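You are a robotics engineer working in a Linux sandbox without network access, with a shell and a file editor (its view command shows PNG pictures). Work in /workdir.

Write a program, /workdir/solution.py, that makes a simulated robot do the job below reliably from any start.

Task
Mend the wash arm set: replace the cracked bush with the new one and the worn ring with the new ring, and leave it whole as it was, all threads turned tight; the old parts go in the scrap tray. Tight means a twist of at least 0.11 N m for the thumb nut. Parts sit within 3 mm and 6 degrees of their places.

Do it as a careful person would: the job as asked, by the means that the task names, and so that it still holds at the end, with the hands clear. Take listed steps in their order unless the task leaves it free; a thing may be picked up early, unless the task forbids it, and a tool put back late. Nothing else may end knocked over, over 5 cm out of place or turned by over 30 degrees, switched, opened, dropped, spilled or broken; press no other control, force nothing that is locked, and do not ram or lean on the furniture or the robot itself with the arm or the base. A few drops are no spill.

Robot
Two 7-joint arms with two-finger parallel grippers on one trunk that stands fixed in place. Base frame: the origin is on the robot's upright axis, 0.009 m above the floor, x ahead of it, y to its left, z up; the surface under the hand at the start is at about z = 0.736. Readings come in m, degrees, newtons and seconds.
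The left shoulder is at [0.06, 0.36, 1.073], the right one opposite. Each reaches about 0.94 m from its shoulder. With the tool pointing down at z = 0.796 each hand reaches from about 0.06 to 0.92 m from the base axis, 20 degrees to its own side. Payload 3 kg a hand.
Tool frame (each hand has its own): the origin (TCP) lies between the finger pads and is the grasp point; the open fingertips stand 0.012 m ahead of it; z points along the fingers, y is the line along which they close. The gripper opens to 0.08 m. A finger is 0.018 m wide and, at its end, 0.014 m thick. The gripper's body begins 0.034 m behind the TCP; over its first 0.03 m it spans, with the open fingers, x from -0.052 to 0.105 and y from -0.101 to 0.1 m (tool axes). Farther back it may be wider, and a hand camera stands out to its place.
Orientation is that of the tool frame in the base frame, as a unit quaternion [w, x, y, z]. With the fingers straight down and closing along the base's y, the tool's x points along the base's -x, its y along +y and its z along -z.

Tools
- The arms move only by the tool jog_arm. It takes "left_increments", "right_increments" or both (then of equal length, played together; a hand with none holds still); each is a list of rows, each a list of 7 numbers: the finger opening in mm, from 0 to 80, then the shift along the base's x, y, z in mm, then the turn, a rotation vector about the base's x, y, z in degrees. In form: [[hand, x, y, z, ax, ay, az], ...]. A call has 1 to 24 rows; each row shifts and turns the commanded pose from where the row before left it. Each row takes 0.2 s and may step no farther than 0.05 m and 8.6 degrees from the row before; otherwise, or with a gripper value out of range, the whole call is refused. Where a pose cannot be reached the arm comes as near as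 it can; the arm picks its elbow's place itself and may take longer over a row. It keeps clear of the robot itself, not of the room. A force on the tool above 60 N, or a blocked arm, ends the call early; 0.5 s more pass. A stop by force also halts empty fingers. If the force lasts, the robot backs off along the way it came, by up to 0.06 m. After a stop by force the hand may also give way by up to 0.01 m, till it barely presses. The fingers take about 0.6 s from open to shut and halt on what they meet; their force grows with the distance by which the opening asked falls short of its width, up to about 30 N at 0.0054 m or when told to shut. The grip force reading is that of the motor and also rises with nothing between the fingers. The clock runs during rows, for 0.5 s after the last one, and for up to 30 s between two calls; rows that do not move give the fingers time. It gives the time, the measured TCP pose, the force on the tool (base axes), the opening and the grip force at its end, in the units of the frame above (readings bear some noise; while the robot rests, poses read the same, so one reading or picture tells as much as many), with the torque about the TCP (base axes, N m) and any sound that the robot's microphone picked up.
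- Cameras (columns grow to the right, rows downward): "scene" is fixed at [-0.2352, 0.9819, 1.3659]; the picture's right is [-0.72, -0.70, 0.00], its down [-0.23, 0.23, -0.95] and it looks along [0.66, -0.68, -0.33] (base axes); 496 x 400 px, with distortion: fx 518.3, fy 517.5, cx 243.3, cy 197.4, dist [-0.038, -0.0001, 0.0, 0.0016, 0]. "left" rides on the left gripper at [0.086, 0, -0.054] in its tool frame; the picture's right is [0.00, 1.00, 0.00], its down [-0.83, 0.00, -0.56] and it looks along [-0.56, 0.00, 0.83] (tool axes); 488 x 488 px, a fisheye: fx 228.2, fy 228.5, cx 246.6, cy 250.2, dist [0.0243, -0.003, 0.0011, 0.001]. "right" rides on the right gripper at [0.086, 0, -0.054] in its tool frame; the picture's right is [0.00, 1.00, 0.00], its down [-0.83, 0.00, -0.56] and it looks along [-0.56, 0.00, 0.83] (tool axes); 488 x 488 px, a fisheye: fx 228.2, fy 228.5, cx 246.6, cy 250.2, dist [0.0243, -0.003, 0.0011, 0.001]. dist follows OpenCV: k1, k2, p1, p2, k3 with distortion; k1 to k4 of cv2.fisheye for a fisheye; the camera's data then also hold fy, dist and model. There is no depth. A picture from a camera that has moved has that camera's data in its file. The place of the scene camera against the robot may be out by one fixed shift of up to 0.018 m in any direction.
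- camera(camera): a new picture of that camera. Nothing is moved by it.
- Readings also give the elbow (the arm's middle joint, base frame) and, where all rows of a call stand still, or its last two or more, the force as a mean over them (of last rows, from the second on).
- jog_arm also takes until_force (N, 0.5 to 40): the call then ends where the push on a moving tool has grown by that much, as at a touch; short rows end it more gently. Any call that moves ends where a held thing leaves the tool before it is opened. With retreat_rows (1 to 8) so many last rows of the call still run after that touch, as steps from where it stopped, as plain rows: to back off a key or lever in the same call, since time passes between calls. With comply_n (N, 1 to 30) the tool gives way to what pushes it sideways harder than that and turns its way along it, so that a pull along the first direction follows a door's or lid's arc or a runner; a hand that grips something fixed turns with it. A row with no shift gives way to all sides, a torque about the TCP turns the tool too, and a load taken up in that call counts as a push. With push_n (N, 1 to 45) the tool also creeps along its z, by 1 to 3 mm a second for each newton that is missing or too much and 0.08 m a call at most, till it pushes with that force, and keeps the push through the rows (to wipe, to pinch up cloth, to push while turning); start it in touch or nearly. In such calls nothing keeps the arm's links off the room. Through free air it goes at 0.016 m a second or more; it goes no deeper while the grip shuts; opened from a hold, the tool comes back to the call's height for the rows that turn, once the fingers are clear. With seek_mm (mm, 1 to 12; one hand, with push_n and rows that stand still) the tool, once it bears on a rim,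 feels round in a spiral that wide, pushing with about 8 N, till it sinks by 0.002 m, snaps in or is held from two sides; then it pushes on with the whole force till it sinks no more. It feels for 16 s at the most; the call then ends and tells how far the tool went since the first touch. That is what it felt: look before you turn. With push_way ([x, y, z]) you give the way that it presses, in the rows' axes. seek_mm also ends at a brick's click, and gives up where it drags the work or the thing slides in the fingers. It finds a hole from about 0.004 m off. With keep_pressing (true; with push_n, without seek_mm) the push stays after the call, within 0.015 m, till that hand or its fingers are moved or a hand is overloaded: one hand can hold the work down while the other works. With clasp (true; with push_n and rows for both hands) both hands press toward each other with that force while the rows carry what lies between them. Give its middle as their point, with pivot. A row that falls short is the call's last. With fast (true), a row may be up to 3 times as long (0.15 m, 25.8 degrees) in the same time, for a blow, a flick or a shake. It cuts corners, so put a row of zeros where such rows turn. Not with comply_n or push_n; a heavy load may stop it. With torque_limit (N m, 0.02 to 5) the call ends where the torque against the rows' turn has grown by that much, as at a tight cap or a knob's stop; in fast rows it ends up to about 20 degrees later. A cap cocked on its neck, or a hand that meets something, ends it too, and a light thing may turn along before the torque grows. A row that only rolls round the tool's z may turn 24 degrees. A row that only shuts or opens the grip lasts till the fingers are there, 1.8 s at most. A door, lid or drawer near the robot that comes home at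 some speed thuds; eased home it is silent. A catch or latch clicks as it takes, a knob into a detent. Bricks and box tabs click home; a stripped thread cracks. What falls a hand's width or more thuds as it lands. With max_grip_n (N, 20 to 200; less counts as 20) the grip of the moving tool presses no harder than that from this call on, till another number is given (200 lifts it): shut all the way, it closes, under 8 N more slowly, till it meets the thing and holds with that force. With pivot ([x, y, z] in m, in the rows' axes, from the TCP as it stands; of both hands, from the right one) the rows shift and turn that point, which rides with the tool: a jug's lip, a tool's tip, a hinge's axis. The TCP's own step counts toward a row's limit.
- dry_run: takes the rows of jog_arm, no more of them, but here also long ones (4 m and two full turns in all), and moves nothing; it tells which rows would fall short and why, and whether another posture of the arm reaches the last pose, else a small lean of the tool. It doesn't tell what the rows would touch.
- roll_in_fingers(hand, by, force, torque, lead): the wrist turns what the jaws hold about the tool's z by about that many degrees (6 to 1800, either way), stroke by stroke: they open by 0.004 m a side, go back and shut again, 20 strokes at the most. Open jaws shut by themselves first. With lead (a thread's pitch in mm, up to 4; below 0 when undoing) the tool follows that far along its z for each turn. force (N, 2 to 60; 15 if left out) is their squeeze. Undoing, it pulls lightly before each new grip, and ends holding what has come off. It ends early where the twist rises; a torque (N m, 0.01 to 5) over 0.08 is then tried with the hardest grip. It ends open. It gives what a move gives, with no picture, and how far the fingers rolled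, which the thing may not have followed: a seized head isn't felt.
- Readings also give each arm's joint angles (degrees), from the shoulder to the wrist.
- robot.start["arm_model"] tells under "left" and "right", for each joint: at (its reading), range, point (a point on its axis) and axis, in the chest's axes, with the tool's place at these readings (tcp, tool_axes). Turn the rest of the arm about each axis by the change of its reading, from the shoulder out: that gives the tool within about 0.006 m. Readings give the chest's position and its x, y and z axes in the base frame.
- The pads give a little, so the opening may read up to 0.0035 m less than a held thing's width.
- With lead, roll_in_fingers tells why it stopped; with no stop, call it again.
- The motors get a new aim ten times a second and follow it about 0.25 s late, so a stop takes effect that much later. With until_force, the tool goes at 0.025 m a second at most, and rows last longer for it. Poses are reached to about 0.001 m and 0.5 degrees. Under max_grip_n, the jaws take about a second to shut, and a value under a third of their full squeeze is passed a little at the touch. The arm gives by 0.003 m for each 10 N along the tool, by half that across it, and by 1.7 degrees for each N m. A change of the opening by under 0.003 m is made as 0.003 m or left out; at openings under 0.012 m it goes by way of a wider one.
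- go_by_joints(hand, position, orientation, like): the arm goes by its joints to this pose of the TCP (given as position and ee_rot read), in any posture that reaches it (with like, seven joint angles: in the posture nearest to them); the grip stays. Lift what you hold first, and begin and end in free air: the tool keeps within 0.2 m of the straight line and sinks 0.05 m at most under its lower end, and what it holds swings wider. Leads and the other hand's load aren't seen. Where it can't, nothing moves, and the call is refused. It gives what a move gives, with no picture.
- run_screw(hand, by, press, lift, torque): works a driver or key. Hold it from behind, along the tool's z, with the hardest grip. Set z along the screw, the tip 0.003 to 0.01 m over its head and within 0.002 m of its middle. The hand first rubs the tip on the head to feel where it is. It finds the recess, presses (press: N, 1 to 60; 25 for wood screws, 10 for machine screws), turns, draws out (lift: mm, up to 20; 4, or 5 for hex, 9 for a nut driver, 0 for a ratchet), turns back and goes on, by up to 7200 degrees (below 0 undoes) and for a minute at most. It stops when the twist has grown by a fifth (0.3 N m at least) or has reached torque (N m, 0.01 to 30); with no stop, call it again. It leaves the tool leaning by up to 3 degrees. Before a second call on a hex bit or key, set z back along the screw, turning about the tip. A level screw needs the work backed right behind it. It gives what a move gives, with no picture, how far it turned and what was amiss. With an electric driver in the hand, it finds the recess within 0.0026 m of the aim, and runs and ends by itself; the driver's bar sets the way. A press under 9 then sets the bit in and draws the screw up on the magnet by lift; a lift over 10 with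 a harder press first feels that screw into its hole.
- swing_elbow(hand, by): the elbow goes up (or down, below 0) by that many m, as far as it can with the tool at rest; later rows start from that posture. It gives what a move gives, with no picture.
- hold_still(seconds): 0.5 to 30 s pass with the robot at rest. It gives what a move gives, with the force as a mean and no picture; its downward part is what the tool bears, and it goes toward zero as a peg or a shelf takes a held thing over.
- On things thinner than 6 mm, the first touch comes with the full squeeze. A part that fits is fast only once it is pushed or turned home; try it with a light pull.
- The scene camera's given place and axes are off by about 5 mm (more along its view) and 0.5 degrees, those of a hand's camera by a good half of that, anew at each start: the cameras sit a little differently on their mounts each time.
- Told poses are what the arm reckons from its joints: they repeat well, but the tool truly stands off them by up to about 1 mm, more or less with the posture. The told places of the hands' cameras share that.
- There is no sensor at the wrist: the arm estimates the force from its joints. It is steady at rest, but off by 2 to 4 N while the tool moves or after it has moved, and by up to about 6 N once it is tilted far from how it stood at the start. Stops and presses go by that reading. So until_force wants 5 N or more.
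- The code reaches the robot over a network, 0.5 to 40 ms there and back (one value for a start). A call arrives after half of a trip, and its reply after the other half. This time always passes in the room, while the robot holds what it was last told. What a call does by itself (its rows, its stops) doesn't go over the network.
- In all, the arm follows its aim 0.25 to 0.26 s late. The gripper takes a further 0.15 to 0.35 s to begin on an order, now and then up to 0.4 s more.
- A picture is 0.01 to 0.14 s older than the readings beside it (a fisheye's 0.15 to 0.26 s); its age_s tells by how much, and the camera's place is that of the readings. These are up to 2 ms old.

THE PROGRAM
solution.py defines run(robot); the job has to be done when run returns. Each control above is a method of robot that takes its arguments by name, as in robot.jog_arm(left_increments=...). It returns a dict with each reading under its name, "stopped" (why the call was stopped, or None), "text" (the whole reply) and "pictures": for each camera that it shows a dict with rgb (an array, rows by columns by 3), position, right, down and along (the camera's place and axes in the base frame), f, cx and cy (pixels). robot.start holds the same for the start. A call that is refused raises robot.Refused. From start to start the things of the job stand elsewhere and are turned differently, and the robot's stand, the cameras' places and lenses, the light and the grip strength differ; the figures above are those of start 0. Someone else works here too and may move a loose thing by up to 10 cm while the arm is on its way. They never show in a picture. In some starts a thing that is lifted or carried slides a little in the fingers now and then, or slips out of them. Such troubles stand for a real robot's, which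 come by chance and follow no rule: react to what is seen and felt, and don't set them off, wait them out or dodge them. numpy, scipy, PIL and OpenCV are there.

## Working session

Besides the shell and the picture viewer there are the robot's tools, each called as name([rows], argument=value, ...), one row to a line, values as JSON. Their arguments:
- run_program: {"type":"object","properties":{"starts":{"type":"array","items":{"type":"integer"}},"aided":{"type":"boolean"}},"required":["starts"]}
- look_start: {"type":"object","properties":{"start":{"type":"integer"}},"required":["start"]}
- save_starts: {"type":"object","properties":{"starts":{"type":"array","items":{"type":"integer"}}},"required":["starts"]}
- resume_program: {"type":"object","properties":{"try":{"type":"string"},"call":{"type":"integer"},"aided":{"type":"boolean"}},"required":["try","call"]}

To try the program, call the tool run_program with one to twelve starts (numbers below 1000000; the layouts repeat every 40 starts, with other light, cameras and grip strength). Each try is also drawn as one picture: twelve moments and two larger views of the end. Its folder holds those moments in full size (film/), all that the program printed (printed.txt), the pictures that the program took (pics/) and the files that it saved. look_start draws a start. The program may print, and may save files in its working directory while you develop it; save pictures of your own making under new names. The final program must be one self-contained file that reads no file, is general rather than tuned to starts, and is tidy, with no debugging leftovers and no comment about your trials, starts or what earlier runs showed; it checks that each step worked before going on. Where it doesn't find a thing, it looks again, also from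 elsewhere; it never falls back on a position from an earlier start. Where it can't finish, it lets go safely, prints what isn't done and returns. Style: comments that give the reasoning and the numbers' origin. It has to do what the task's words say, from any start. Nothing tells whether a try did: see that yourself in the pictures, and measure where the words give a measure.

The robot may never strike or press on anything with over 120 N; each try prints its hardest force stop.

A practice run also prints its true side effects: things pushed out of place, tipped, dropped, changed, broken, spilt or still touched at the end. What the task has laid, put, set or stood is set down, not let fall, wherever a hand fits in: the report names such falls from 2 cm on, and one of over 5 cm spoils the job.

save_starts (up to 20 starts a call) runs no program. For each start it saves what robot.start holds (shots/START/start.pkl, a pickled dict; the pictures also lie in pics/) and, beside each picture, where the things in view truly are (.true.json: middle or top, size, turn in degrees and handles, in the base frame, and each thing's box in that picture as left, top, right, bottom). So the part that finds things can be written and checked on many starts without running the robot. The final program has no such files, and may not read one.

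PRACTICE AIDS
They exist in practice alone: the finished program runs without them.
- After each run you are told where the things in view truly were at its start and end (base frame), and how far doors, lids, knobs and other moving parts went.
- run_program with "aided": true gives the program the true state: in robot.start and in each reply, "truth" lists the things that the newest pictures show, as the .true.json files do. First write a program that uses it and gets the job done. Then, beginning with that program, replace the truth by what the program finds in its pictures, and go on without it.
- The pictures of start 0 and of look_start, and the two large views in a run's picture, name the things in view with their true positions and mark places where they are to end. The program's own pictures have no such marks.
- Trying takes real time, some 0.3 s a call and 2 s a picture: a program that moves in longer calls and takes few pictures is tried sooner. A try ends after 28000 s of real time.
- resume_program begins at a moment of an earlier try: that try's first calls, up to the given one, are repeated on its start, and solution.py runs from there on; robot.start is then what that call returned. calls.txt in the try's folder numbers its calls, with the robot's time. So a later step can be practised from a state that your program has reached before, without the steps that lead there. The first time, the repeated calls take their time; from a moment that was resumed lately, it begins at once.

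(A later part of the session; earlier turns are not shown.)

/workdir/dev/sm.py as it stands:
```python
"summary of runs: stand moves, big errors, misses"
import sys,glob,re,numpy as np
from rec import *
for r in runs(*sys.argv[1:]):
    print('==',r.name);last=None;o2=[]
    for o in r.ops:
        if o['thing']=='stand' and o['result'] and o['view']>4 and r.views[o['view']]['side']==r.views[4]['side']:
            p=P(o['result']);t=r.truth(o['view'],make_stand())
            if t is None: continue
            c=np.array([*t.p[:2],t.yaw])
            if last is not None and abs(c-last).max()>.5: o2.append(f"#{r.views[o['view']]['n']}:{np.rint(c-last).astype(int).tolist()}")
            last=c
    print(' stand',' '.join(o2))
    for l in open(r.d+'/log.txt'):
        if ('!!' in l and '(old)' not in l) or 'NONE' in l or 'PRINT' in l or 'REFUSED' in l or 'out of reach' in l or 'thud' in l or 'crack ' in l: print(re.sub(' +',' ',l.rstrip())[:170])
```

```bash
cd /workdir/dev && python3 sm.py '016*' | cut -c1-175
```

```text
== 016_start17
 stand #17:[-1, 0, 0] #40:[-1, 0, 0] #173:[3, 9, 3]
 0.0 #0 see stand v0 g0 NONE [(0.87, 1.0), (0.9, 1.0), (0.79, 0.97), (0.35, 0.71)] 0.00s
 0.0 #0 see stand v1 g0 NONE [] 0.00s
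 7.9 #3 see stand v2 g1 s 0.57 vis 0.74 [798.3 51.1 745.1] err [ 1.3 -0.9 -7.4] yaw 0.3 tilt 0.0/0 !! 0.01s
 7.9 #3 see stand v2 g7 s 0.57 vis 0.74 [798.2 51.1 745.1] err [ 1.2 -0.9 -7.4] yaw 0.3 tilt 0.0/0 !! 0.06s
 12.1 #5 see stand v3 g1 s 0.71 vis 0.86 [796.5 51.4 745.1] err [-0.5 -0.6 -7.4] yaw -0.2 tilt 0.0/0 !! 0.01s
 17.4 #7 see stand v4 g1 s 0.63 vis 0.71 [796.2 52.3 745.1] err [-0.8 0.3 -7.4] yaw 0.2 tilt 0.0/0 !! 0.01s
 17.4 #7 see stand v4 g7 s 0.63 vis 0.71 [796.2 52.3 745.1] err [-0.8 0.3 -7.4] yaw 0.2 tilt 0.0/0 !! 0.07s
 17.4 #7 see scrap tray v0 g0 NONE [(0.85, 0.77), (0.6, 0.67)] 0.00s
 17.4 #7 see scrap tray v1 g0 NONE [] 0.00s
 17.4 #7 see scrap tray v2 g0 NONE [] 0.00s
 17.4 #7 see scrap tray v3 g0 NONE [] 0.00s
 17.4 #7 see scrap tray v4 g0 NONE [] 0.00s
 17.4 #7 see scrap tray v4 g6 s 0.17 vis 0.56 [ 720.1 -216.9 745.7] err [-5.9 51.1 0.7] yaw -89.8 tilt 0.0/0 !! 0.06s
 17.4 #7 see new bush v0 g0 NONE [] 0.00s
 17.4 #7 see new bush v1 g0 NONE [] 0.00s
 17.4 #7 see new bush v2 g0 NONE [] 0.00s
 17.4 #7 see new bush v3 g0 NONE [] 0.00s
 17.4 #7 see new bush v3 g6 NONE [(0.24, 0.5), (0.19, 0.5), (0.17, 0.65), (0.15, 0.63), (0.38, 0.52), (0.12, 0.6)] 0.06s
 17.4 #7 see new bush v4 g0 NONE [] 0.00s
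 17.4 #7 see new bush v4 g8 NONE [(0.23, 1.0), (0.32, 1.0), (0.32, 1.0), (0.48, 1.0), (0.32, 1.0), (0.27, 1.0), (0.26, 1.0), (0.0, 0.0)] 0.07s
 17.4 #7 see new ring v0 g0 NONE [] 0.00s
 17.4 #7 see new ring v1 g0 NONE [] 0.00s
 17.4 #7 see new ring v2 g0 NONE [] 0.00s
 17.4 #7 see new ring v3 g0 NONE [] 0.00s
 17.4 #7 see new ring v3 g8 NONE [(0.0, 0.0), (0.73, 1.0), (0.21, 0.45), (0.0, 0.0), (0.48, 1.0), (0.48, 1.0), (0.61, 1.0), (0.0, 0.0)] 0.06s
 17.4 #7 see new ring v4 g0 NONE [] 0.00s
 517.4 #278 PRINT Done: the set is whole and tight, and the old parts are in the tray.
== 016_start19
 stand #23:[0, -1, 0]
 0.0 #0 see stand v0 g0 NONE [(0.91, 1.0), (0.91, 1.0), (0.67, 0.95), (0.34, 0.71)] 0.00s
 0.0 #0 see stand v0 g6 s 0.67 vis 0.33 [701.3 106.5 746.2] err [-0.7 -1.5 -9.3] yaw 0.2 tilt 0.0/0 !! 0.05s
 0.0 #0 see stand v1 g0 NONE [] 0.00s
 0.0 #0 see stand v1 g6 s 0.63 vis 0.75 [699. 109.3 746.2] err [-3. 1.3 -9.3] yaw 0.2 tilt 0.0/0 !! 0.04s
 8.9 #3 see stand v2 g1 s 0.39 vis 0.74 [702. 107.8 746.2] err [ 0. -0.2 -9.3] yaw -0.1 tilt 0.0/0 !! 0.01s
 8.9 #3 see stand v2 g7 s 0.39 vis 0.74 [702. 107.8 746.2] err [ 0. -0.2 -9.3] yaw -0.1 tilt 0.0/0 !! 0.05s
 13.5 #5 see stand v3 g1 s 0.50 vis 0.86 [701.6 105.4 746.2] err [-0.4 -2.6 -9.3] yaw 0.5 tilt 0.0/0 !! 0.01s
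 13.5 #5 see stand v3 g7 s 0.50 vis 0.86 [701.6 105.4 746.2] err [-0.4 -2.6 -9.3] yaw 0.5 tilt 0.0/0 !! 0.06s
 18.1 #7 see stand v4 g1 s 0.24 vis 0.71 [701.1 108.8 746.2] err [-0.9 0.8 -9.3] yaw 0.6 tilt 0.0/0 !! 0.01s
 18.1 #7 see stand v4 g7 s 0.32 vis 0.72 [699.9 109. 746.2] err [-2.1 1. -9.3] yaw -0.6 tilt 0.0/0 !! 0.06s
 18.1 #7 see scrap tray v0 g0 NONE [(0.85, 0.77), (0.55, 0.66)] 0.00s
 18.1 #7 see scrap tray v1 g0 NONE [] 0.00s
 18.1 #7 see scrap tray v1 g6 s 0.53 vis 1.00 [ 626.6 -208.9 748.5] err [-4.4 3.1 0.5] yaw 0.1 tilt 0.0/0 !! 0.06s
 18.1 #7 see scrap tray v2 g0 NONE [] 0.00s
 18.1 #7 see scrap tray v3 g0 NONE [] 0.00s
 18.1 #7 see scrap tray v4 g0 NONE [] 0.00s
 18.1 #7 see scrap tray v4 g6 s 0.18 vis 0.51 [ 624.7 -161.3 748.5] err [-6.3 50.7 0.5] yaw 89.7 tilt 0.0/0 !! 0.06s
 18.1 #7 see new bush v0 g0 NONE [] 0.00s
 18.1 #7 see new bush v1 g0 NONE [] 0.00s
 18.1 #7 see new bush v2 g0 NONE [] 0.00s
 18.1 #7 see new bush v3 g0 NONE [] 0.00s
 18.1 #7 see new bush v4 g0 NONE [] 0.00s
 18.1 #7 see new ring v0 g0 NONE [] 0.00s
 18.1 #7 see new ring v1 g0 NONE [] 0.00s
 18.1 #7 see new ring v2 g0 NONE [] 0.00s
 18.1 #7 see new ring v3 g0 NONE [] 0.00s
 18.1 #7 see new ring v4 g0 NONE [] 0.00s
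 135.6 #60 PRINT Trying again: the steel rinse arm slipped out of the fingers.
 217.2 #128 jog_ l 7 [ 0. 0. -132. 0. -0. 0.] -> [679. -31.5 832.5] o 0.0 F [-1.3 5.4 0.4] M [-0.22, 0.24, -0.41] stopped in row 5 (left hand): the held thing left the to
 217.2 #128 PRINT Trying again: the cracked bush slipped out of the fingers.
 497.9 #290 PRINT Done: the set is whole and tight, and the old parts are in the tray.
== 016_start2
 stand #20:[0, 0, 1] #23:[-1, 0, 0] #244:[0, 0, -1]
 0.0 #0 see stand v0 g0 NONE [(0.91, 1.0), (0.86, 1.0), (0.6, 0.92), (0.29, 0.42)] 0.00s
 0.0 #0 see stand v1 g0 NONE [] 0.00s
 8.9 #3 see stand v2 g1 s 0.39 vis 0.74 [738. 142.9 755.8] err [ 0. -1.1 -9.7] yaw 0.4 tilt 0.0/0 !! 0.01s
 8.9 #3 see stand v2 g7 s 0.39 vis 0.74 [738. 142.9 755.8] err [ 0. -1.1 -9.7] yaw 0.4 tilt 0.0/0 !! 0.06s
 13.4 #5 see stand v3 g1 s 0.46 vis 0.87 [737.2 141. 755.8] err [-0.8 -3. -9.7] yaw 0.4 tilt 0.0/0 !! 0.01s
 13.4 #5 see stand v3 g7 s 0.46 vis 0.87 [737.2 141. 755.8] err [-0.8 -3. -9.7] yaw 0.4 tilt 0.0/0 !! 0.07s
 18.0 #7 see stand v4 g1 s 0.23 vis 0.72 [737.1 143.4 755.8] err [-0.9 -0.6 -9.7] yaw 0.8 tilt 0.0/0 !! 0.01s
 18.0 #7 see stand v4 g7 s 0.23 vis 0.72 [737.1 143.4 755.8] err [-0.9 -0.6 -9.7] yaw 0.8 tilt 0.0/0 !! 0.06s
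 18.0 #7 see scrap tray v0 g0 NONE [(0.86, 0.78), (0.57, 0.66)] 0.00s
 18.0 #7 see scrap tray v1 g0 NONE [] 0.00s
 18.0 #7 see scrap tray v2 g0 NONE [] 0.00s
 18.0 #7 see scrap tray v3 g0 NONE [] 0.00s
 18.0 #7 see scrap tray v4 g0 NONE [] 0.00s
 18.0 #7 see scrap tray v4 g6 s 0.36 vis 0.62 [ 634.9 -115.6 758.6] err [-0.1 51.4 -0.4] yaw -89.3 tilt 0.0/0 !! 0.06s
 18.0 #7 see new bush v0 g0 NONE [] 0.00s
 18.0 #7 see new bush v1 g0 NONE [] 0.00s
 18.0 #7 see new bush v1 g8 s 0.79 vis 1.00 [596.8 328.2 758.5] err [-4.2 -4.8 -0.5] tilt 0.5/0 !! 0.08s
 18.0 #7 see new bush v2 g0 NONE [] 0.00s
 18.0 #7 see new bush v3 g0 NONE [] 0.00s
 18.0 #7 see new bush v3 g6 NONE [(0.18, 0.66), (0.23, 0.61), (0.26, 0.71), (0.23, 0.66), (0.36, 0.67), (0.2, 0.62)] 0.06s
 18.0 #7 see new bush v4 g0 NONE [] 0.00s
 18.0 #7 see new ring v0 g0 NONE [] 0.00s
 18.0 #7 see new ring v1 g0 NONE [] 0.00s
 18.0 #7 see new ring v2 g0 NONE [] 0.00s
 18.0 #7 see new ring v3 g0 NONE [] 0.00s
 18.0 #7 see new ring v3 g8 NONE [(0.0, 0.0), (0.0, 0.0), (0.27, 0.59), (0.26, 0.51), (0.42, 1.0), (0.4, 1.0), (0.31, 1.0), (0.68, 1.0)] 0.07s
 18.0 #7 see new ring v4 g0 NONE [] 0.00s
 472.9 #281 PRINT Done: the set is whole and tight, and the old parts are in the tray.
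== 016_start20
 stand 
 0.0 #0 see stand v0 g0 NONE [(0.94, 1.0), (0.93, 1.0), (0.76, 0.92), (0.39, 0.73)] 0.00s
 0.0 #0 see stand v0 g6 s 0.58 vis 0.75 [753.5 47.3 753. ] err [-1.5 -1.7 -9.5] yaw 0.4 tilt 0.0/0 !! 0.04s
 0.0 #0 see stand v1 g0 NONE [] 0.00s
 0.0 #0 see stand v1 g6 s 0.61 vis 0.74 [754.7 50. 753. ] err [-0.3 1. -9.5] yaw 0.5 tilt 0.0/0 !! 0.04s
 7.5 #3 see stand v2 g1 s 0.39 vis 0.74 [754.3 48.7 753. ] err [-0.7 -0.3 -9.5] yaw -0.2 tilt 0.0/0 !! 0.01s
 7.5 #3 see stand v2 g7 s 0.39 vis 0.74 [754.3 48.7 753. ] err [-0.7 -0.3 -9.5] yaw -0.2 tilt 0.0/0 !! 0.05s
 11.3 #5 see stand v3 g1 s 0.51 vis 0.87 [754.4 47.4 753. ] err [-0.6 -1.6 -9.5] yaw 0.4 tilt 0.0/0 !! 0.01s
 11.3 #5 see stand v3 g7 s 0.51 vis 0.87 [754.4 47.4 753. ] err [-0.6 -1.6 -9.5] yaw 0.4 tilt 0.0/0 !! 0.05s
 15.7 #7 see stand v4 g1 s 0.26 vis 0.72 [755.2 48.7 753. ] err [ 0.2 -0.3 -9.5] yaw 0.4 tilt 0.0/0 !! 0.01s
 15.7 #7 see stand v4 g7 s 0.26 vis 0.72 [755.2 48.7 753. ] err [ 0.2 -0.3 -9.5] yaw 0.4 tilt 0.0/0 !! 0.05s
 15.7 #7 see scrap tray v0 g0 NONE [(0.86, 0.78), (0.59, 0.66)] 0.00s
 15.7 #7 see scrap tray v1 g0 NONE [] 0.00s
 15.7 #7 see scrap tray v2 g0 NONE [] 0.00s
 15.7 #7 see scrap tray v3 g0 NONE [] 0.00s
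 15.7 #7 see scrap tray v4 g0 NONE [] 0.00s
 15.7 #7 see scrap tray v4 g6 s 0.25 vis 0.58 [ 627.1 -220.3 754.9] err [ 3.1 30.7 -0.1] yaw -88.8 tilt 0.0/0 !! 0.06s
 15.7 #7 see new bush v0 g0 NONE [] 0.00s
 15.7 #7 see new bush v1 g0 NONE [] 0.00s
 15.7 #7 see new bush v2 g0 NONE [] 0.00s
 15.7 #7 see new bush v3 g0 NONE [] 0.00s
 15.7 #7 see new bush v4 g0 NONE [] 0.00s
 15.7 #7 see new bush v4 g6 NONE [(0.24, 1.0), (0.21, 1.0), (0.0, 0.0), (0.22, 1.0), (0.0, 0.0), (0.2, 1.0)] 0.04s
 15.7 #7 see new ring v0 g0 NONE [] 0.00s
 15.7 #7 see new ring v1 g0 NONE [] 0.00s
 15.7 #7 see new ring v2 g0 NONE [] 0.00s
 15.7 #7 see new ring v3 g0 NONE [] 0.00s
 15.7 #7 see new ring v3 g6 NONE [(0.0, 0.0), (0.32, 0.88), (0.19, 0.52), (0.21, 0.58), (0.0, 0.0), (0.57, 1.0)] 0.04s
 15.7 #7 see new ring v4 g0 NONE [] 0.00s
 15.7 #7 see new ring v4 g6 NONE [(0.0, 0.0), (0.0, 0.0), (0.0, 0.0), (0.0, 0.0), (0.0, 0.0), (0.0, 0.0)] 0.01s
 279.9 #173 PRINT Trying again: the cracked bush did not come to stand at the height expected.
 366.5 #250 PRINT Stopped: the cracked bush has not arrived after 8 attempts. Not done: put the cracked bush in the tray; fit the new bush; lay the new ring ready; lay th
== 016_start22
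 stand #35:[0, -1, 0] #197:[0, 1, 0] #276:[0, -1, -10]
 0.0 #0 see stand v0 g0 NONE [(0.93, 1.0), (0.93, 1.0), (0.73, 0.97), (0.36, 0.75)] 0.00s
 0.0 #0 see stand v1 g0 NONE [] 0.00s
 7.2 #3 see stand v2 g1 s 0.55 vis 0.74 [716.8 -61. 750.9] err [ 1.8 -0. -8.6] yaw 1.4 tilt 0.0/0 !! 0.01s
 7.2 #3 see stand v2 g7 s 0.55 vis 0.74 [716.8 -61. 750.9] err [ 1.8 -0. -8.6] yaw 1.4 tilt 0.0/0 !! 0.06s
 11.1 #5 see stand v3 g1 s 0.65 vis 0.86 [715.4 -59.1 750.9] err [ 0.4 1.9 -8.6] yaw 0.7 tilt 0.0/0 !! 0.01s
 11.1 #5 see stand v3 g7 s 0.65 vis 0.86 [715.4 -59.1 750.9] err [ 0.4 1.9 -8.6] yaw 0.7 tilt 0.0/0 !! 0.07s
 16.1 #7 see stand v4 g1 s 0.38 vis 0.71 [716.4 -62.6 750.9] err [ 1.4 -1.6 -8.6] yaw -0.9 tilt 0.0/0 !! 0.01s
 16.1 #7 see stand v4 g7 s 0.38 vis 0.71 [716.4 -62.6 750.9] err [ 1.4 -1.6 -8.6] yaw -0.9 tilt 0.0/0 !! 0.07s
 16.1 #7 see scrap tray v0 g0 NONE [(0.84, 0.77), (0.6, 0.65)] 0.00s
 16.1 #7 see scrap tray v0 g6 s 0.66 vis 1.00 [ 576.9 -358.1 752.8] err [-4.1 0.9 0.8] yaw 0.0 tilt 0.0/0 !! 0.06s
 16.1 #7 see scrap tray v1 g0 NONE [] 0.00s
 16.1 #7 see scrap tray v2 g0 NONE [] 0.00s
 16.1 #7 see scrap tray v3 g0 NONE [] 0.00s
 16.1 #7 see scrap tray v3 g6 NONE [(0.67, 0.94), (0.67, 0.96), (0.6, 0.93), (0.65, 0.88), (0.67, 0.95), (0.59, 0.99)] 0.06s
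 16.1 #7 see scrap tray v4 g0 NONE [] 0.00s
 16.1 #7 see new bush v0 g0 NONE [] 0.00s
 16.1 #7 see new bush v1 g0 NONE [] 0.00s
 16.1 #7 see new bush v2 g0 NONE [] 0.00s
 16.1 #7 see new bush v3 g0 NONE [] 0.00s
 16.1 #7 see new bush v3 g6 NONE [(0.17, 0.64), (0.23, 0.62), (0.27, 0.64), (0.21, 0.69), (0.12, 0.58), (0.23, 0.66)] 0.05s
 16.1 #7 see new bush v4 g0 NONE [] 0.00s
 16.1 #7 see new ring v0 g0 NONE [] 0.00s
 16.1 #7 see new ring v1 g0 NONE [] 0.00s
 16.1 #7 see new ring v2 g0 NONE [] 0.00s
 16.1 #7 see new ring v3 g0 NONE [] 0.00s
 16.1 #7 see new ring v3 g6 NONE [(0.0, 0.0), (0.19, 0.5), (0.24, 0.62), (0.0, 0.0), (0.0, 0.0), (0.0, 0.0)] 0.02s
 16.1 #7 see new ring v4 g0 NONE [] 0.00s
 16.1 #7 see new ring v4 g6 NONE [(0.0, 0.0), (0.0, 0.0), (0.43, 0.54), (0.0, 0.0), (0.0, 0.0), (0.0, 0.0)] 0.02s
 128.4 #55 see new ring v17 g3 s 0.76 vis 1.00 [533.9 151.9 746.9] err [-5.1 8.8 -5.1] tilt 0.6/0 !! 0.02s
 149.2 #71 see new ring v20 g3 s 0.76 vis 1.00 [534.2 151.7 746.8] err [-4.8 8.6 -5.2] tilt 0.8/0 !! 0.02s
 217.1 #121 see cracked bush v30 g1 NONE [(0.16, 1.0)] 0.01s
 217.1 #121 PRINT Trying again: the cracked bush is not where it was.
 447.5 #276 see stand v70 g1 NONE [(0.25, 0.45)] 0.01s
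 469.2 #285 PRINT Done: the set is whole and tight, and the old parts are in the tray.
== 016_start27
 stand #17:[-1, 0, 0] #295:[0, 0, -1]
 0.0 #0 see stand v0 g0 NONE [(0.86, 1.0), (0.86, 1.0), (0.62, 0.93), (0.4, 0.73)] 0.00s
 0.0 #0 see stand v1 g0 NONE [] 0.00s
 8.1 #3 see stand v2 g1 s 0.44 vis 0.74 [792.3 65.7 746.9] err [-0.7 -0.3 -8.6] yaw 0.1 tilt 0.0/0 !! 0.01s
 8.1 #3 see stand v2 g7 s 0.44 vis 0.74 [792.3 65.7 746.9] err [-0.7 -0.3 -8.6] yaw 0.1 tilt 0.0/0 !! 0.06s
 11.9 #5 see stand v3 g1 s 0.50 vis 0.87 [792.2 64.5 746.9] err [-0.8 -1.5 -8.6] yaw -0.2 tilt 0.0/0 !! 0.01s
 11.9 #5 see stand v3 g7 s 0.50 vis 0.87 [792.2 64.5 746.9] err [-0.8 -1.5 -8.6] yaw -0.2 tilt 0.0/0 !! 0.06s
 16.5 #7 see stand v4 g1 s 0.24 vis 0.72 [793.5 65.8 746.9] err [ 0.5 -0.2 -8.6] yaw 0.4 tilt 0.0/0 !! 0.01s
 16.5 #7 see stand v4 g7 s 0.32 vis 0.72 [791.2 67.8 746.9] err [-1.8 1.8 -8.6] yaw -2.1 tilt 0.0/0 !! 0.06s
 16.5 #7 see scrap tray v0 g0 NONE [(0.85, 0.77), (0.54, 0.66)] 0.00s
 16.5 #7 see scrap tray v0 g6 s 0.58 vis 1.00 [ 689.6 -244. 748.9] err [-4.4 1. -0.1] yaw -0.8 tilt 0.0/0 !! 0.06s
 16.5 #7 see scrap tray v1 g0 NONE [] 0.00s
 16.5 #7 see scrap tray v2 g0 NONE [] 0.00s
 16.5 #7 see scrap tray v3 g0 NONE [] 0.00s
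 16.5 #7 see scrap tray v4 g0 NONE [] 0.00s
 16.5 #7 see scrap tray v4 g6 s 0.28 vis 0.57 [ 692. -193.7 748.9] err [-2. 51.3 -0.1] yaw -89.1 tilt 0.0/0 !! 0.05s
 16.5 #7 see new bush v0 g0 NONE [] 0.00s
 16.5 #7 see new bush v1 g0 NONE [] 0.00s
 16.5 #7 see new bush v2 g0 NONE [] 0.00s
 16.5 #7 see new bush v3 g0 NONE [] 0.00s
 16.5 #7 see new bush v3 g6 NONE [(0.34, 0.7), (0.23, 0.59), (0.23, 0.71), (0.23, 0.66), (0.19, 0.6), (0.32, 0.64)] 0.04s
 16.5 #7 see new bush v4 g0 NONE [] 0.00s
 16.5 #7 see new ring v0 g0 NONE [] 0.00s
 16.5 #7 see new ring v1 g0 NONE [] 0.00s
 16.5 #7 see new ring v2 g0 NONE [] 0.00s
 16.5 #7 see new ring v3 g0 NONE [] 0.00s
 16.5 #7 see new ring v3 g6 NONE [(0.0, 0.0), (0.24, 0.54), (0.22, 0.6), (0.0, 0.0), (0.0, 0.0), (0.29, 1.0)] 0.03s
 16.5 #7 see new ring v4 g0 NONE [] 0.00s
 371.1 #230 see steel rinse arm v55 g1 NONE [(0.16, 0.95)] 0.01s
 371.1 #230 see steel rinse arm v55 g7 NONE [(0.16, 0.95), (0.67, 0.77), (0.19, 0.87), (0.18, 0.59), (0.19, 0.77), (0.2, 0.96), (0.3, 0.76)] 0.09s
 371.1 #230 PRINT Trying again: the steel rinse arm is not where it was.
 374.1 #233 see steel rinse arm v56 g1 NONE [(0.18, 0.99)] 0.01s
 513.4 #302 see steel rinse arm v76 g5 NONE [(0.59, 0.69), (0.32, 0.85), (0.31, 0.64), (0.29, 0.7), (0.28, 0.8)] 0.06s
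 513.4 #302 PRINT Trying again: the steel rinse arm is not seen in its seat.
 525.4 #311 PRINT Done: the set is whole and tight, and the old parts are in the tray.
== 016_start28
 stand #15:[0, 1, 0] #275:[0, -1, 0] #292:[0, 1, 0]
 0.0 #0 see stand v0 g0 NONE [(0.92, 1.0), (0.91, 1.0), (0.65, 0.87)] 0.00s
 0.0 #0 see stand v1 g0 NONE [] 0.00s
 8.3 #3 see stand v2 g1 s 0.65 vis 0.74 [835.3 146.8 752.8] err [ 1.3 -1.2 -7.7] yaw -0.0 tilt 0.0/0 !! 0.01s
 8.3 #3 see stand v2 g7 s 0.65 vis 0.74 [835.3 146.8 752.8] err [ 1.3 -1.2 -7.7] yaw -0.0 tilt 0.0/0 !! 0.06s
 13.4 #5 see stand v3 g1 s 0.63 vis 0.86 [834.3 146.4 752.8] err [ 0.3 -1.6 -7.7] yaw -0.1 tilt 0.0/0 !! 0.01s
 13.4 #5 see stand v3 g7 s 0.63 vis 0.86 [834.3 146.4 752.8] err [ 0.3 -1.6 -7.7] yaw -0.1 tilt 0.0/0 !! 0.07s
 21.5 #8 see stand v4 g1 s 0.69 vis 0.71 [833.4 146.8 752.8] err [-0.6 -1.2 -7.7] yaw 0.2 tilt 0.0/0 !! 0.01s
 21.5 #8 see scrap tray v0 g0 NONE [(0.81, 0.77), (0.6, 0.68)] 0.00s
 21.5 #8 see scrap tray v0 g6 s 0.51 vis 1.00 [ 794.3 -177.4 753.1] err [ 5.3 -1.4 0.1] yaw 0.2 tilt 0.0/0 !! 0.06s
 21.5 #8 see scrap tray v1 g0 NONE [] 0.00s
 21.5 #8 see scrap tray v2 g0 NONE [] 0.00s
 21.5 #8 see scrap tray v3 g0 NONE [] 0.00s
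 21.5 #8 see scrap tray v3 g6 s 0.66 vis 0.88 [ 789.9 -181.4 753.1] err [ 0.9 -5.4 0.1] yaw -0.8 tilt 0.0/0 !! 0.06s
 21.5 #8 see scrap tray v4 g0 NONE [] 0.00s
 21.5 #8 see scrap tray v4 g6 s 0.19 vis 0.59 [ 780.2 -127.6 753.1] err [-8.8 48.4 0.1] yaw -90.0 tilt 0.0/0 !! 0.05s
 21.5 #8 see new bush v0 g0 NONE [] 0.00s
 21.5 #8 see new bush v1 g0 NONE [] 0.00s
 21.5 #8 see new bush v2 g0 NONE [] 0.00s
 21.5 #8 see new bush v2 g6 NONE [(0.26, 1.0), (0.41, 1.0), (0.0, 0.0), (0.2, 1.0), (0.3, 1.0), (0.26, 1.0)] 0.05s
 21.5 #8 see new bush v3 g0 NONE [] 0.00s
 21.5 #8 see new bush v3 g6 s 0.29 vis 0.56 [789.7 198.1 765.4] err [258.7 -80.8 18.4] tilt 0.5/0 !! 0.06s
 21.5 #8 see new bush v4 g0 NONE [] 0.00s
 21.5 #8 see new bush v4 g6 s 0.83 vis 1.00 [533.3 274.8 746.9] err [ 2.4 -4.2 -0.1] tilt 0.7/0 !! 0.06s
 21.5 #8 see new ring v0 g0 NONE [] 0.00s
 21.5 #8 see new ring v1 g0 NONE [] 0.00s
 21.5 #8 see new ring v2 g0 NONE [] 0.00s
 21.5 #8 see new ring v3 g0 NONE [] 0.00s
 21.5 #8 see new ring v4 g0 NONE [] 0.00s
 182.4 #93 see worn ring v24 g1 NONE [(0.19, 1.0)] 0.01s
 182.4 #93 PRINT Trying again: the worn ring is not where it was.
 238.4 #133 see thumb nut v33 g1 s 0.79 vis 1.00 [773. 388.3 752.8] err [-0. -4.6 -0.2] tilt 0.6/0 !! 0.01s
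 533.7 #298 PRINT Done: the set is whole and tight, and the old parts are in the tray.
== 016_start3
 stand 
 0.0 #0 see stand v0 g0 NONE [(0.95, 1.0), (0.93, 1.0), (0.74, 0.98), (0.24, 0.62)] 0.00s
 0.0 #0 see stand v0 g6 s 0.60 vis 0.75 [719.7 -24.4 752.1] err [-1.3 -2.4 -7.4] yaw 0.0 tilt 0.0/0 !! 0.05s
 0.0 #0 see stand v1 g0 NONE [] 0.00s
 0.0 #0 see stand v1 g6 s 0.64 vis 0.74 [720.7 -20.8 752.1] err [-0.3 1.2 -7.4] yaw -0.0 tilt 0.0/0 !! 0.06s
 6.9 #3 see stand v2 g1 s 0.52 vis 0.74 [721.9 -22.2 752.1] err [ 0.9 -0.2 -7.4] yaw -0.3 tilt 0.0/0 !! 0.01s
 6.9 #3 see stand v2 g7 s 0.52 vis 0.74 [721.9 -22.2 752.1] err [ 0.9 -0.2 -7.4] yaw -0.3 tilt 0.0/0 !! 0.06s
 10.7 #5 see stand v3 g1 s 0.58 vis 0.87 [722. -19.9 752.1] err [ 1. 2.1 -7.4] yaw -0.3 tilt 0.0/0 !! 0.01s
 10.7 #5 see stand v3 g7 s 0.58 vis 0.87 [722. -19.9 752.1] err [ 1. 2.1 -7.4] yaw -0.3 tilt 0.0/0 !! 0.07s
 15.5 #7 see stand v4 g1 s 0.56 vis 0.71 [721.5 -22.8 752.1] err [ 0.5 -0.8 -7.4] yaw -1.0 tilt 0.0/0 !! 0.01s
 15.5 #7 see stand v4 g7 s 0.56 vis 0.71 [721.5 -22.8 752.1] err [ 0.5 -0.8 -7.4] yaw -1.0 tilt 0.0/0 !! 0.06s
 15.5 #7 see scrap tray v0 g0 NONE [(0.81, 0.78), (0.57, 0.66)] 0.00s
 15.5 #7 see scrap tray v1 g0 NONE [] 0.00s
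 15.5 #7 see scrap tray v2 g0 NONE [] 0.00s
 15.5 #7 see scrap tray v3 g0 NONE [] 0.00s
 15.5 #7 see scrap tray v3 g6 NONE [(0.58, 0.96), (0.6, 0.93), (0.6, 0.88), (0.51, 0.98), (0.55, 0.94), (0.57, 0.94)] 0.05s
 15.5 #7 see scrap tray v4 g0 NONE [] 0.00s
 15.5 #7 see new bush v0 g0 NONE [] 0.00s
 15.5 #7 see new bush v1 g0 NONE [] 0.00s
 15.5 #7 see new bush v2 g0 NONE [] 0.00s
 15.5 #7 see new bush v3 g0 NONE [] 0.00s
 15.5 #7 see new bush v3 g6 NONE [(0.38, 1.0), (0.22, 0.68), (0.2, 0.67), (0.19, 0.62), (0.16, 0.69), (0.22, 0.68)] 0.05s
 15.5 #7 see new bush v4 g0 NONE [] 0.00s
 15.5 #7 see new ring v0 g0 NONE [] 0.00s
 15.5 #7 see new ring v1 g0 NONE [] 0.00s
 15.5 #7 see new ring v2 g0 NONE [] 0.00s
 15.5 #7 see new ring v3 g0 NONE [] 0.00s
 15.5 #7 see new ring v4 g0 NONE [] 0.00s
 15.5 #7 see new ring v4 g6 NONE [(0.0, 0.0), (0.29, 1.0), (0.0, 0.0), (0.0, 0.0), (0.0, 0.0), (0.0, 0.0)] 0.02s
 283.1 #173 see stand v40 g7 s 0.67 vis 0.32 [703.7 -35.5 753.6] err [-17.3 -13.5 1.1] yaw -89.9 tilt 0.0/0 !! 0.04s
 286.2 #176 see stand v41 g1 s 0.25 vis 0.83 [703.2 -35.6 753.6] err [-17.8 -13.6 1.1] yaw 89.5 tilt 0.0/0 !! 0.01s
 363.7 #211 see stand v47 g7 s 0.71 vis 0.33 [703.4 -35.3 753.6] err [-17.6 -13.3 1.1] yaw -89.8 tilt 0.0/0 !! 0.04s
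 363.7 #211 see grey wash arm v47 g23 NONE [(0.29, 0.33), (0.32, 0.38), (0.32, 0.49), (0.29, 0.52), (0.33, 0.31), (0.33, 0.33), (0.29, 0.38), (0.27, 0.45), (0.24, 0.45), 
 366.8 #214 see grey wash arm v48 g23 NONE [(0.28, 0.34), (0.31, 0.42), (0.31, 0.49), (0.26, 0.53), (0.37, 0.31), (0.32, 0.33), (0.31, 0.39), (0.26, 0.43), (0.24, 0.4), (
 373.5 #219 see grey wash arm v49 g1 s 0.42 vis 0.98 [ 453.8 -137.9 747.1] err [-0.2 -4.9 0.1] yaw -0.1 tilt 0.0/0 !! 0.02s
 390.9 #231 see stand v52 g1 NONE [(0.0, 0.0)] 0.00s
 390.9 #231 see stand v52 g7 NONE [(0.0, 0.0), (0.0, 0.0), (0.31, 0.33), (0.0, 0.0), (0.43, 0.22), (0.0, 0.0), (0.0, 0.0)] 0.02s
 390.9 #231 PRINT Trying again: the stand is not where it was.
 397.3 #235 see stand v53 g1 s 0.25 vis 0.82 [703.8 -34.9 753.6] err [-17.2 -12.9 1.1] yaw 90.0 tilt 0.0/0 !! 0.01s
 422.0 #252 see stand v57 g7 s 0.66 vis 0.31 [704.1 -34.9 753.6] err [-16.9 -12.9 1.1] yaw 89.7 tilt 0.0/0 !! 0.04s
 422.0 #252 PRINT Stopped: the spindle is out of reach. Not done: put the wash arm back; fit the new ring; put the rinse arm back; screw the thumb nut on tight; check tha
== 016_start30
 stand #150:[0, 1, 0]
 0.0 #0 see stand v0 g0 NONE [(0.91, 1.0), (0.95, 1.0), (0.74, 0.91), (0.31, 0.89)] 0.00s
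 0.0 #0 see stand v1 g0 NONE [] 0.00s
 8.6 #3 see stand v2 g1 s 0.53 vis 0.74 [ 781.5 -190.1 757.7] err [ 1.5 -0.1 -9.8] yaw 1.4 tilt 0.0/0 !! 0.01s
 8.6 #3 see stand v2 g7 s 0.53 vis 0.74 [ 781.5 -190.1 757.7] err [ 1.5 -0.1 -9.8] yaw 1.4 tilt 0.0/0 !! 0.06s
 13.2 #5 see stand v3 g1 s 0.49 vis 0.86 [ 780.4 -187.1 757.7] err [ 0.4 2.9 -9.8] yaw -0.1 tilt 0.0/0 !! 0.01s
 13.2 #5 see stand v3 g7 s 0.49 vis 0.86 [ 780.4 -187.1 757.7] err [ 0.4 2.9 -9.8] yaw -0.1 tilt 0.0/0 !! 0.07s
 18.2 #7 see stand v4 g1 s 0.28 vis 0.71 [ 779.3 -189.8 757.7] err [-0.7 0.2 -9.8] yaw -0.1 tilt 0.0/0 !! 0.01s
 18.2 #7 see stand v4 g7 s 0.42 vis 0.71 [ 780.5 -191.9 757.7] err [ 0.5 -1.9 -9.8] yaw -2.0 tilt 0.0/0 !! 0.07s
 18.2 #7 see scrap tray v0 g0 NONE [(0.84, 0.77), (0.57, 0.66)] 0.00s
 18.2 #7 see scrap tray v1 g0 NONE [] 0.00s
 18.2 #7 see scrap tray v2 g0 NONE [] 0.00s
 18.2 #7 see scrap tray v3 g0 NONE [] 0.00s
 18.2 #7 see scrap tray v3 g6 NONE [(0.7, 0.88), (0.66, 0.95), (0.63, 0.94), (0.59, 0.98), (0.63, 0.96), (0.64, 0.93)] 0.05s
 18.2 #7 see scrap tray v4 g0 NONE [] 0.00s
 18.2 #7 see new bush v0 g0 NONE [] 0.00s
 18.2 #7 see new bush v1 g0 NONE [] 0.00s
 18.2 #7 see new bush v2 g0 NONE [] 0.00s
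 18.2 #7 see new bush v3 g0 NONE [] 0.00s
 18.2 #7 see new bush v4 g0 NONE [] 0.00s
 18.2 #7 see new bush v4 g6 NONE [(0.27, 0.93), (0.25, 0.94), (0.28, 0.93), (0.29, 0.94), (0.21, 1.0), (0.2, 1.0)] 0.05s
 18.2 #7 see new ring v0 g0 NONE [] 0.00s
 18.2 #7 see new ring v1 g0 NONE [] 0.00s
 18.2 #7 see new ring v2 g0 NONE [] 0.00s
 18.2 #7 see new ring v3 g0 NONE [] 0.00s
 18.2 #7 see new ring v3 g6 NONE [(0.42, 0.98), (0.0, 0.0), (0.21, 0.53), (0.0, 0.0), (0.0, 0.0), (0.24, 0.61)] 0.04s
 18.2 #7 see new ring v4 g0 NONE [] 0.00s
 471.1 #278 PRINT Done: the set is whole and tight, and the old parts are in the tray.
== 016_start35
 stand #18:[0, 0, 1] #21:[-1, 0, 0] #48:[0, 1, 0] #120:[0, -1, 0] #191:[-5, 0, -1] #226:[1, 0, 0] #235:[-1, 0, 0] #245:[0, -1, 0]
 0.0 #0 see stand v0 g0 NONE [(0.91, 1.0), (0.92, 1.0), (0.67, 0.92), (0.36, 0.78)] 0.00s
 0.0 #0 see stand v1 g0 NONE [] 0.00s
 7.9 #3 see stand v2 g1 s 0.41 vis 0.74 [791.7 -35.4 755. ] err [-1.3 0.6 -8.5] yaw 0.4 tilt 0.0/0 !! 0.01s
 7.9 #3 see stand v2 g7 s 0.41 vis 0.74 [791.7 -35.4 755. ] err [-1.3 0.6 -8.5] yaw 0.4 tilt 0.0/0 !! 0.06s
 12.4 #5 see stand v3 g1 s 0.61 vis 0.86 [792.6 -33.9 755. ] err [-0.4 2.1 -8.5] yaw 1.0 tilt 0.0/0 !! 0.01s
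 12.4 #5 see stand v3 g7 s 0.61 vis 0.86 [792.6 -33.9 755. ] err [-0.4 2.1 -8.5] yaw 1.0 tilt 0.0/0 !! 0.07s
 20.2 #8 see stand v4 g1 s 0.42 vis 0.71 [793.3 -36.8 755. ] err [ 0.3 -0.8 -8.5] yaw -0.8 tilt 0.0/0 !! 0.01s
 20.2 #8 see stand v4 g7 s 0.42 vis 0.71 [793.2 -36.8 755. ] err [ 0.2 -0.8 -8.5] yaw -0.8 tilt 0.0/0 !! 0.07s
 20.2 #8 see scrap tray v0 g0 NONE [(0.84, 0.77), (0.61, 0.66)] 0.00s
 20.2 #8 see scrap tray v1 g0 NONE [] 0.00s
 20.2 #8 see scrap tray v2 g0 NONE [] 0.00s
 20.2 #8 see scrap tray v3 g0 NONE [] 0.00s
 20.2 #8 see scrap tray v3 g6 NONE [(0.66, 0.89), (0.66, 0.96), (0.63, 0.93), (0.58, 0.98), (0.65, 0.94), (0.6, 0.93)] 0.06s
 20.2 #8 see scrap tray v4 g0 NONE [] 0.00s
 20.2 #8 see new bush v0 g0 NONE [] 0.00s
 20.2 #8 see new bush v1 g0 NONE [] 0.00s
 20.2 #8 see new bush v1 g6 s 0.79 vis 1.00 [699.3 99.5 756.7] err [-4.7 -0.5 0.7] tilt 0.5/0 !! 0.05s
 20.2 #8 see new bush v2 g0 NONE [] 0.00s
 20.2 #8 see new bush v3 g0 NONE [] 0.00s
 20.2 #8 see new bush v4 g0 NONE [] 0.00s
 20.2 #8 see new ring v0 g0 NONE [] 0.00s
 20.2 #8 see new ring v1 g0 NONE [] 0.00s
 20.2 #8 see new ring v1 g6 s 0.83 vis 1.00 [640.5 143.6 756.8] err [-4.5 0.4 0.8] tilt 0.9/0 !! 0.03s
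 20.2 #8 see new ring v2 g0 NONE [] 0.00s
 20.2 #8 see new ring v3 g0 NONE [] 0.00s
 20.2 #8 see new ring v4 g0 NONE [] 0.00s
 20.2 #8 see new ring v4 g6 NONE [(0.35, 1.0), (0.0, 0.0), (0.0, 0.0), (0.0, 0.0), (0.0, 0.0), (0.0, 0.0)] 0.02s
 455.5 #261 PRINT Done: the set is whole and tight, and the old parts are in the tray.
== 016_start6
 stand #17:[1, 0, 0]
 0.0 #0 see stand v0 g0 NONE [(0.92, 1.0), (0.91, 1.0), (0.56, 0.92), (0.27, 0.75)] 0.00s
 0.0 #0 see stand v0 g6 s 0.51 vis 0.76 [730.1 4.2 754.7] err [ 3.1 -3.8 -8.8] yaw 0.4 tilt 0.0/0 !! 0.05s
 0.0 #0 see stand v1 g0 NONE [] 0.00s
 0.0 #0 see stand v1 g6 s 0.49 vis 0.74 [725.8 7.9 754.7] err [-1.2 -0.1 -8.8] yaw 0.2 tilt 0.0/0 !! 0.04s
 8.0 #3 see stand v2 g1 s 0.49 vis 0.74 [730.3 7.7 754.7] err [ 3.3 -0.3 -8.8] yaw 1.5 tilt 0.0/0 !! 0.01s
 8.0 #3 see stand v2 g7 s 0.49 vis 0.74 [730.3 7.7 754.7] err [ 3.3 -0.3 -8.8] yaw 1.5 tilt 0.0/0 !! 0.05s
 11.8 #5 see stand v3 g1 s 0.51 vis 0.86 [727.3 4.8 754.7] err [ 0.3 -3.2 -8.8] yaw 0.3 tilt 0.0/0 !! 0.01s
 11.8 #5 see stand v3 g7 s 0.51 vis 0.86 [727.3 4.8 754.7] err [ 0.3 -3.2 -8.8] yaw 0.3 tilt 0.0/0 !! 0.05s
 16.1 #7 see stand v4 g1 s 0.25 vis 0.72 [728.2 6.4 754.7] err [ 1.2 -1.6 -8.8] yaw 0.6 tilt 0.0/0 !! 0.01s
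 16.1 #7 see stand v4 g7 s 0.25 vis 0.72 [728.2 6.4 754.7] err [ 1.2 -1.6 -8.8] yaw 0.6 tilt 0.0/0 !! 0.05s
 16.1 #7 see scrap tray v0 g0 NONE [(0.8, 0.77), (0.57, 0.66)] 0.00s
 16.1 #7 see scrap tray v1 g0 NONE [] 0.00s
 16.1 #7 see scrap tray v2 g0 NONE [] 0.00s
 16.1 #7 see scrap tray v3 g0 NONE [] 0.00s
 16.1 #7 see scrap tray v4 g0 NONE [] 0.00s
 16.1 #7 see scrap tray v4 g6 NONE [(0.38, 0.61), (0.39, 0.53), (0.55, 0.99), (0.54, 0.97), (0.5, 0.98), (0.58, 1.0)] 0.06s
 16.1 #7 see new bush v0 g0 NONE [] 0.00s
 16.1 #7 see new bush v1 g0 NONE [] 0.00s
 16.1 #7 see new bush v2 g0 NONE [] 0.00s
 16.1 #7 see new bush v3 g0 NONE [] 0.00s
 16.1 #7 see new bush v3 g6 NONE [(0.24, 0.56), (0.22, 0.68), (0.24, 0.49), (0.19, 0.64), (0.22, 0.63), (0.38, 0.64)] 0.06s
 16.1 #7 see new bush v4 g0 NONE [] 0.00s
 16.1 #7 see new bush v4 g8 s 0.73 vis 1.00 [554.3 265.8 755.1] err [ 4.5 -1.1 -0.1] tilt 12.7/13 !! 0.08s
 16.1 #7 see new ring v0 g0 NONE [] 0.00s
 16.1 #7 see new ring v1 g0 NONE [] 0.00s
 16.1 #7 see new ring v2 g0 NONE [] 0.00s
 16.1 #7 see new ring v3 g0 NONE [] 0.00s
 16.1 #7 see new ring v3 g8 NONE [(0.0, 0.0), (0.3, 1.0), (0.3, 1.0), (0.46, 1.0), (0.21, 0.53), (0.0, 0.0), (0.24, 0.59), (0.0, 0.0)] 0.05s
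 16.1 #7 see new ring v4 g0 NONE [] 0.00s
 16.1 #7 see new ring v4 g6 NONE [(0.0, 0.0), (0.0, 0.0), (0.0, 0.0), (0.0, 0.0), (0.53, 0.28), (0.0, 0.0)] 0.02s
 158.9 #81 jog_ l 2 [ 0.1 -0.1 -23.1 -0. 0. 0. ] {'until_force': 7} -> [ 565.4 -281.7 793.6] o 28.8 F [-1.5 0. -1.3] M [0.01, -0.09, -0.15] ['left hand out of reach, appr
 158.9 #81 PRINT Trying again: the left hand fell short.
 520.6 #306 PRINT Done: the set is whole and tight, and the old parts are in the tray.
== 016_start8
 stand #20:[1, 0, 0] #211:[-1, 0, 0] #246:[-1, 0, 0]
 0.0 #0 see stand v0 g0 NONE [(0.87, 1.0), (0.95, 1.0), (0.71, 0.85), (0.45, 0.39)] 0.00s
 0.0 #0 see stand v1 g0 NONE [] 0.00s
 7.8 #3 see stand v2 g1 s 0.45 vis 0.74 [837.2 171.9 743.4] err [-0.8 1.9 -8.1] yaw -0.4 tilt 0.0/0 !! 0.01s
 7.8 #3 see stand v2 g7 s 0.45 vis 0.74 [837.2 171.9 743.4] err [-0.8 1.9 -8.1] yaw -0.4 tilt 0.0/0 !! 0.05s
 12.1 #5 see stand v3 g1 s 0.61 vis 0.86 [838.5 170.1 743.4] err [ 0.5 0.1 -8.1] yaw -0.3 tilt 0.0/0 !! 0.01s
 12.1 #5 see stand v3 g7 s 0.61 vis 0.86 [838.5 170.1 743.4] err [ 0.5 0.1 -8.1] yaw -0.3 tilt 0.0/0 !! 0.05s
 17.9 #7 see stand v4 g1 s 0.45 vis 0.72 [837.3 171.7 743.4] err [-0.7 1.7 -8.1] yaw -1.5 tilt 0.0/0 !! 0.01s
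 17.9 #7 see stand v4 g7 s 0.45 vis 0.72 [837.3 171.7 743.4] err [-0.7 1.7 -8.1] yaw -1.5 tilt 0.0/0 !! 0.05s
 17.9 #7 see scrap tray v0 g0 NONE [(0.83, 0.77), (0.54, 0.66)] 0.00s
 17.9 #7 see scrap tray v0 g6 s 0.68 vis 1.00 [ 751.9 -141.7 744.8] err [-6.1 5.3 0.8] yaw -1.4 tilt 0.0/0 !! 0.06s
 17.9 #7 see scrap tray v1 g0 NONE [] 0.00s
 17.9 #7 see scrap tray v2 g0 NONE [] 0.00s
 17.9 #7 see scrap tray v3 g0 NONE [] 0.00s
 17.9 #7 see scrap tray v4 g0 NONE [] 0.00s
 17.9 #7 see scrap tray v4 g6 s 0.29 vis 0.58 [ 755.4 -114.7 744.8] err [-2.6 32.3 0.8] yaw -89.4 tilt 0.0/0 !! 0.05s
 17.9 #7 see new bush v0 g0 NONE [] 0.00s
 17.9 #7 see new bush v0 g6 s 0.80 vis 1.00 [751.6 368.8 744.9] err [-5.6 0.8 0.9] tilt 1.1/0 !! 0.06s
 17.9 #7 see new bush v1 g0 NONE [] 0.00s
 17.9 #7 see new bush v2 g0 NONE [] 0.00s
 17.9 #7 see new bush v3 g0 NONE [] 0.00s
 17.9 #7 see new bush v3 g6 NONE [(0.2, 0.6), (0.17, 0.71), (0.16, 0.53), (0.13, 0.63), (0.37, 0.7), (0.2, 0.74)] 0.06s
 17.9 #7 see new bush v4 g0 NONE [] 0.00s
 17.9 #7 see new bush v4 g6 NONE [(0.3, 1.0), (0.19, 1.0), (0.4, 1.0), (0.36, 1.0), (0.0, 0.0), (0.0, 0.0)] 0.05s
 17.9 #7 see new ring v0 g0 NONE [] 0.00s
 17.9 #7 see new ring v1 g0 NONE [] 0.00s
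 17.9 #7 see new ring v2 g0 NONE [] 0.00s
 17.9 #7 see new ring v3 g0 NONE [] 0.00s
 17.9 #7 see new ring v3 g6 NONE [(0.0, 0.0), (0.5, 1.0), (0.56, 1.0), (0.24, 0.5), (0.21, 0.64), (0.0, 0.0)] 0.05s
 17.9 #7 see new ring v4 g0 NONE [] 0.00s
 17.9 #7 see new ring v4 g8 s 0.47 vis 1.00 [570.8 336.2 738.9] err [-1.2 4.2 0.9] tilt 0.4/0 !! 0.05s
 522.4 #287 PRINT Done: the set is whole and tight, and the old parts are in the tray.
```

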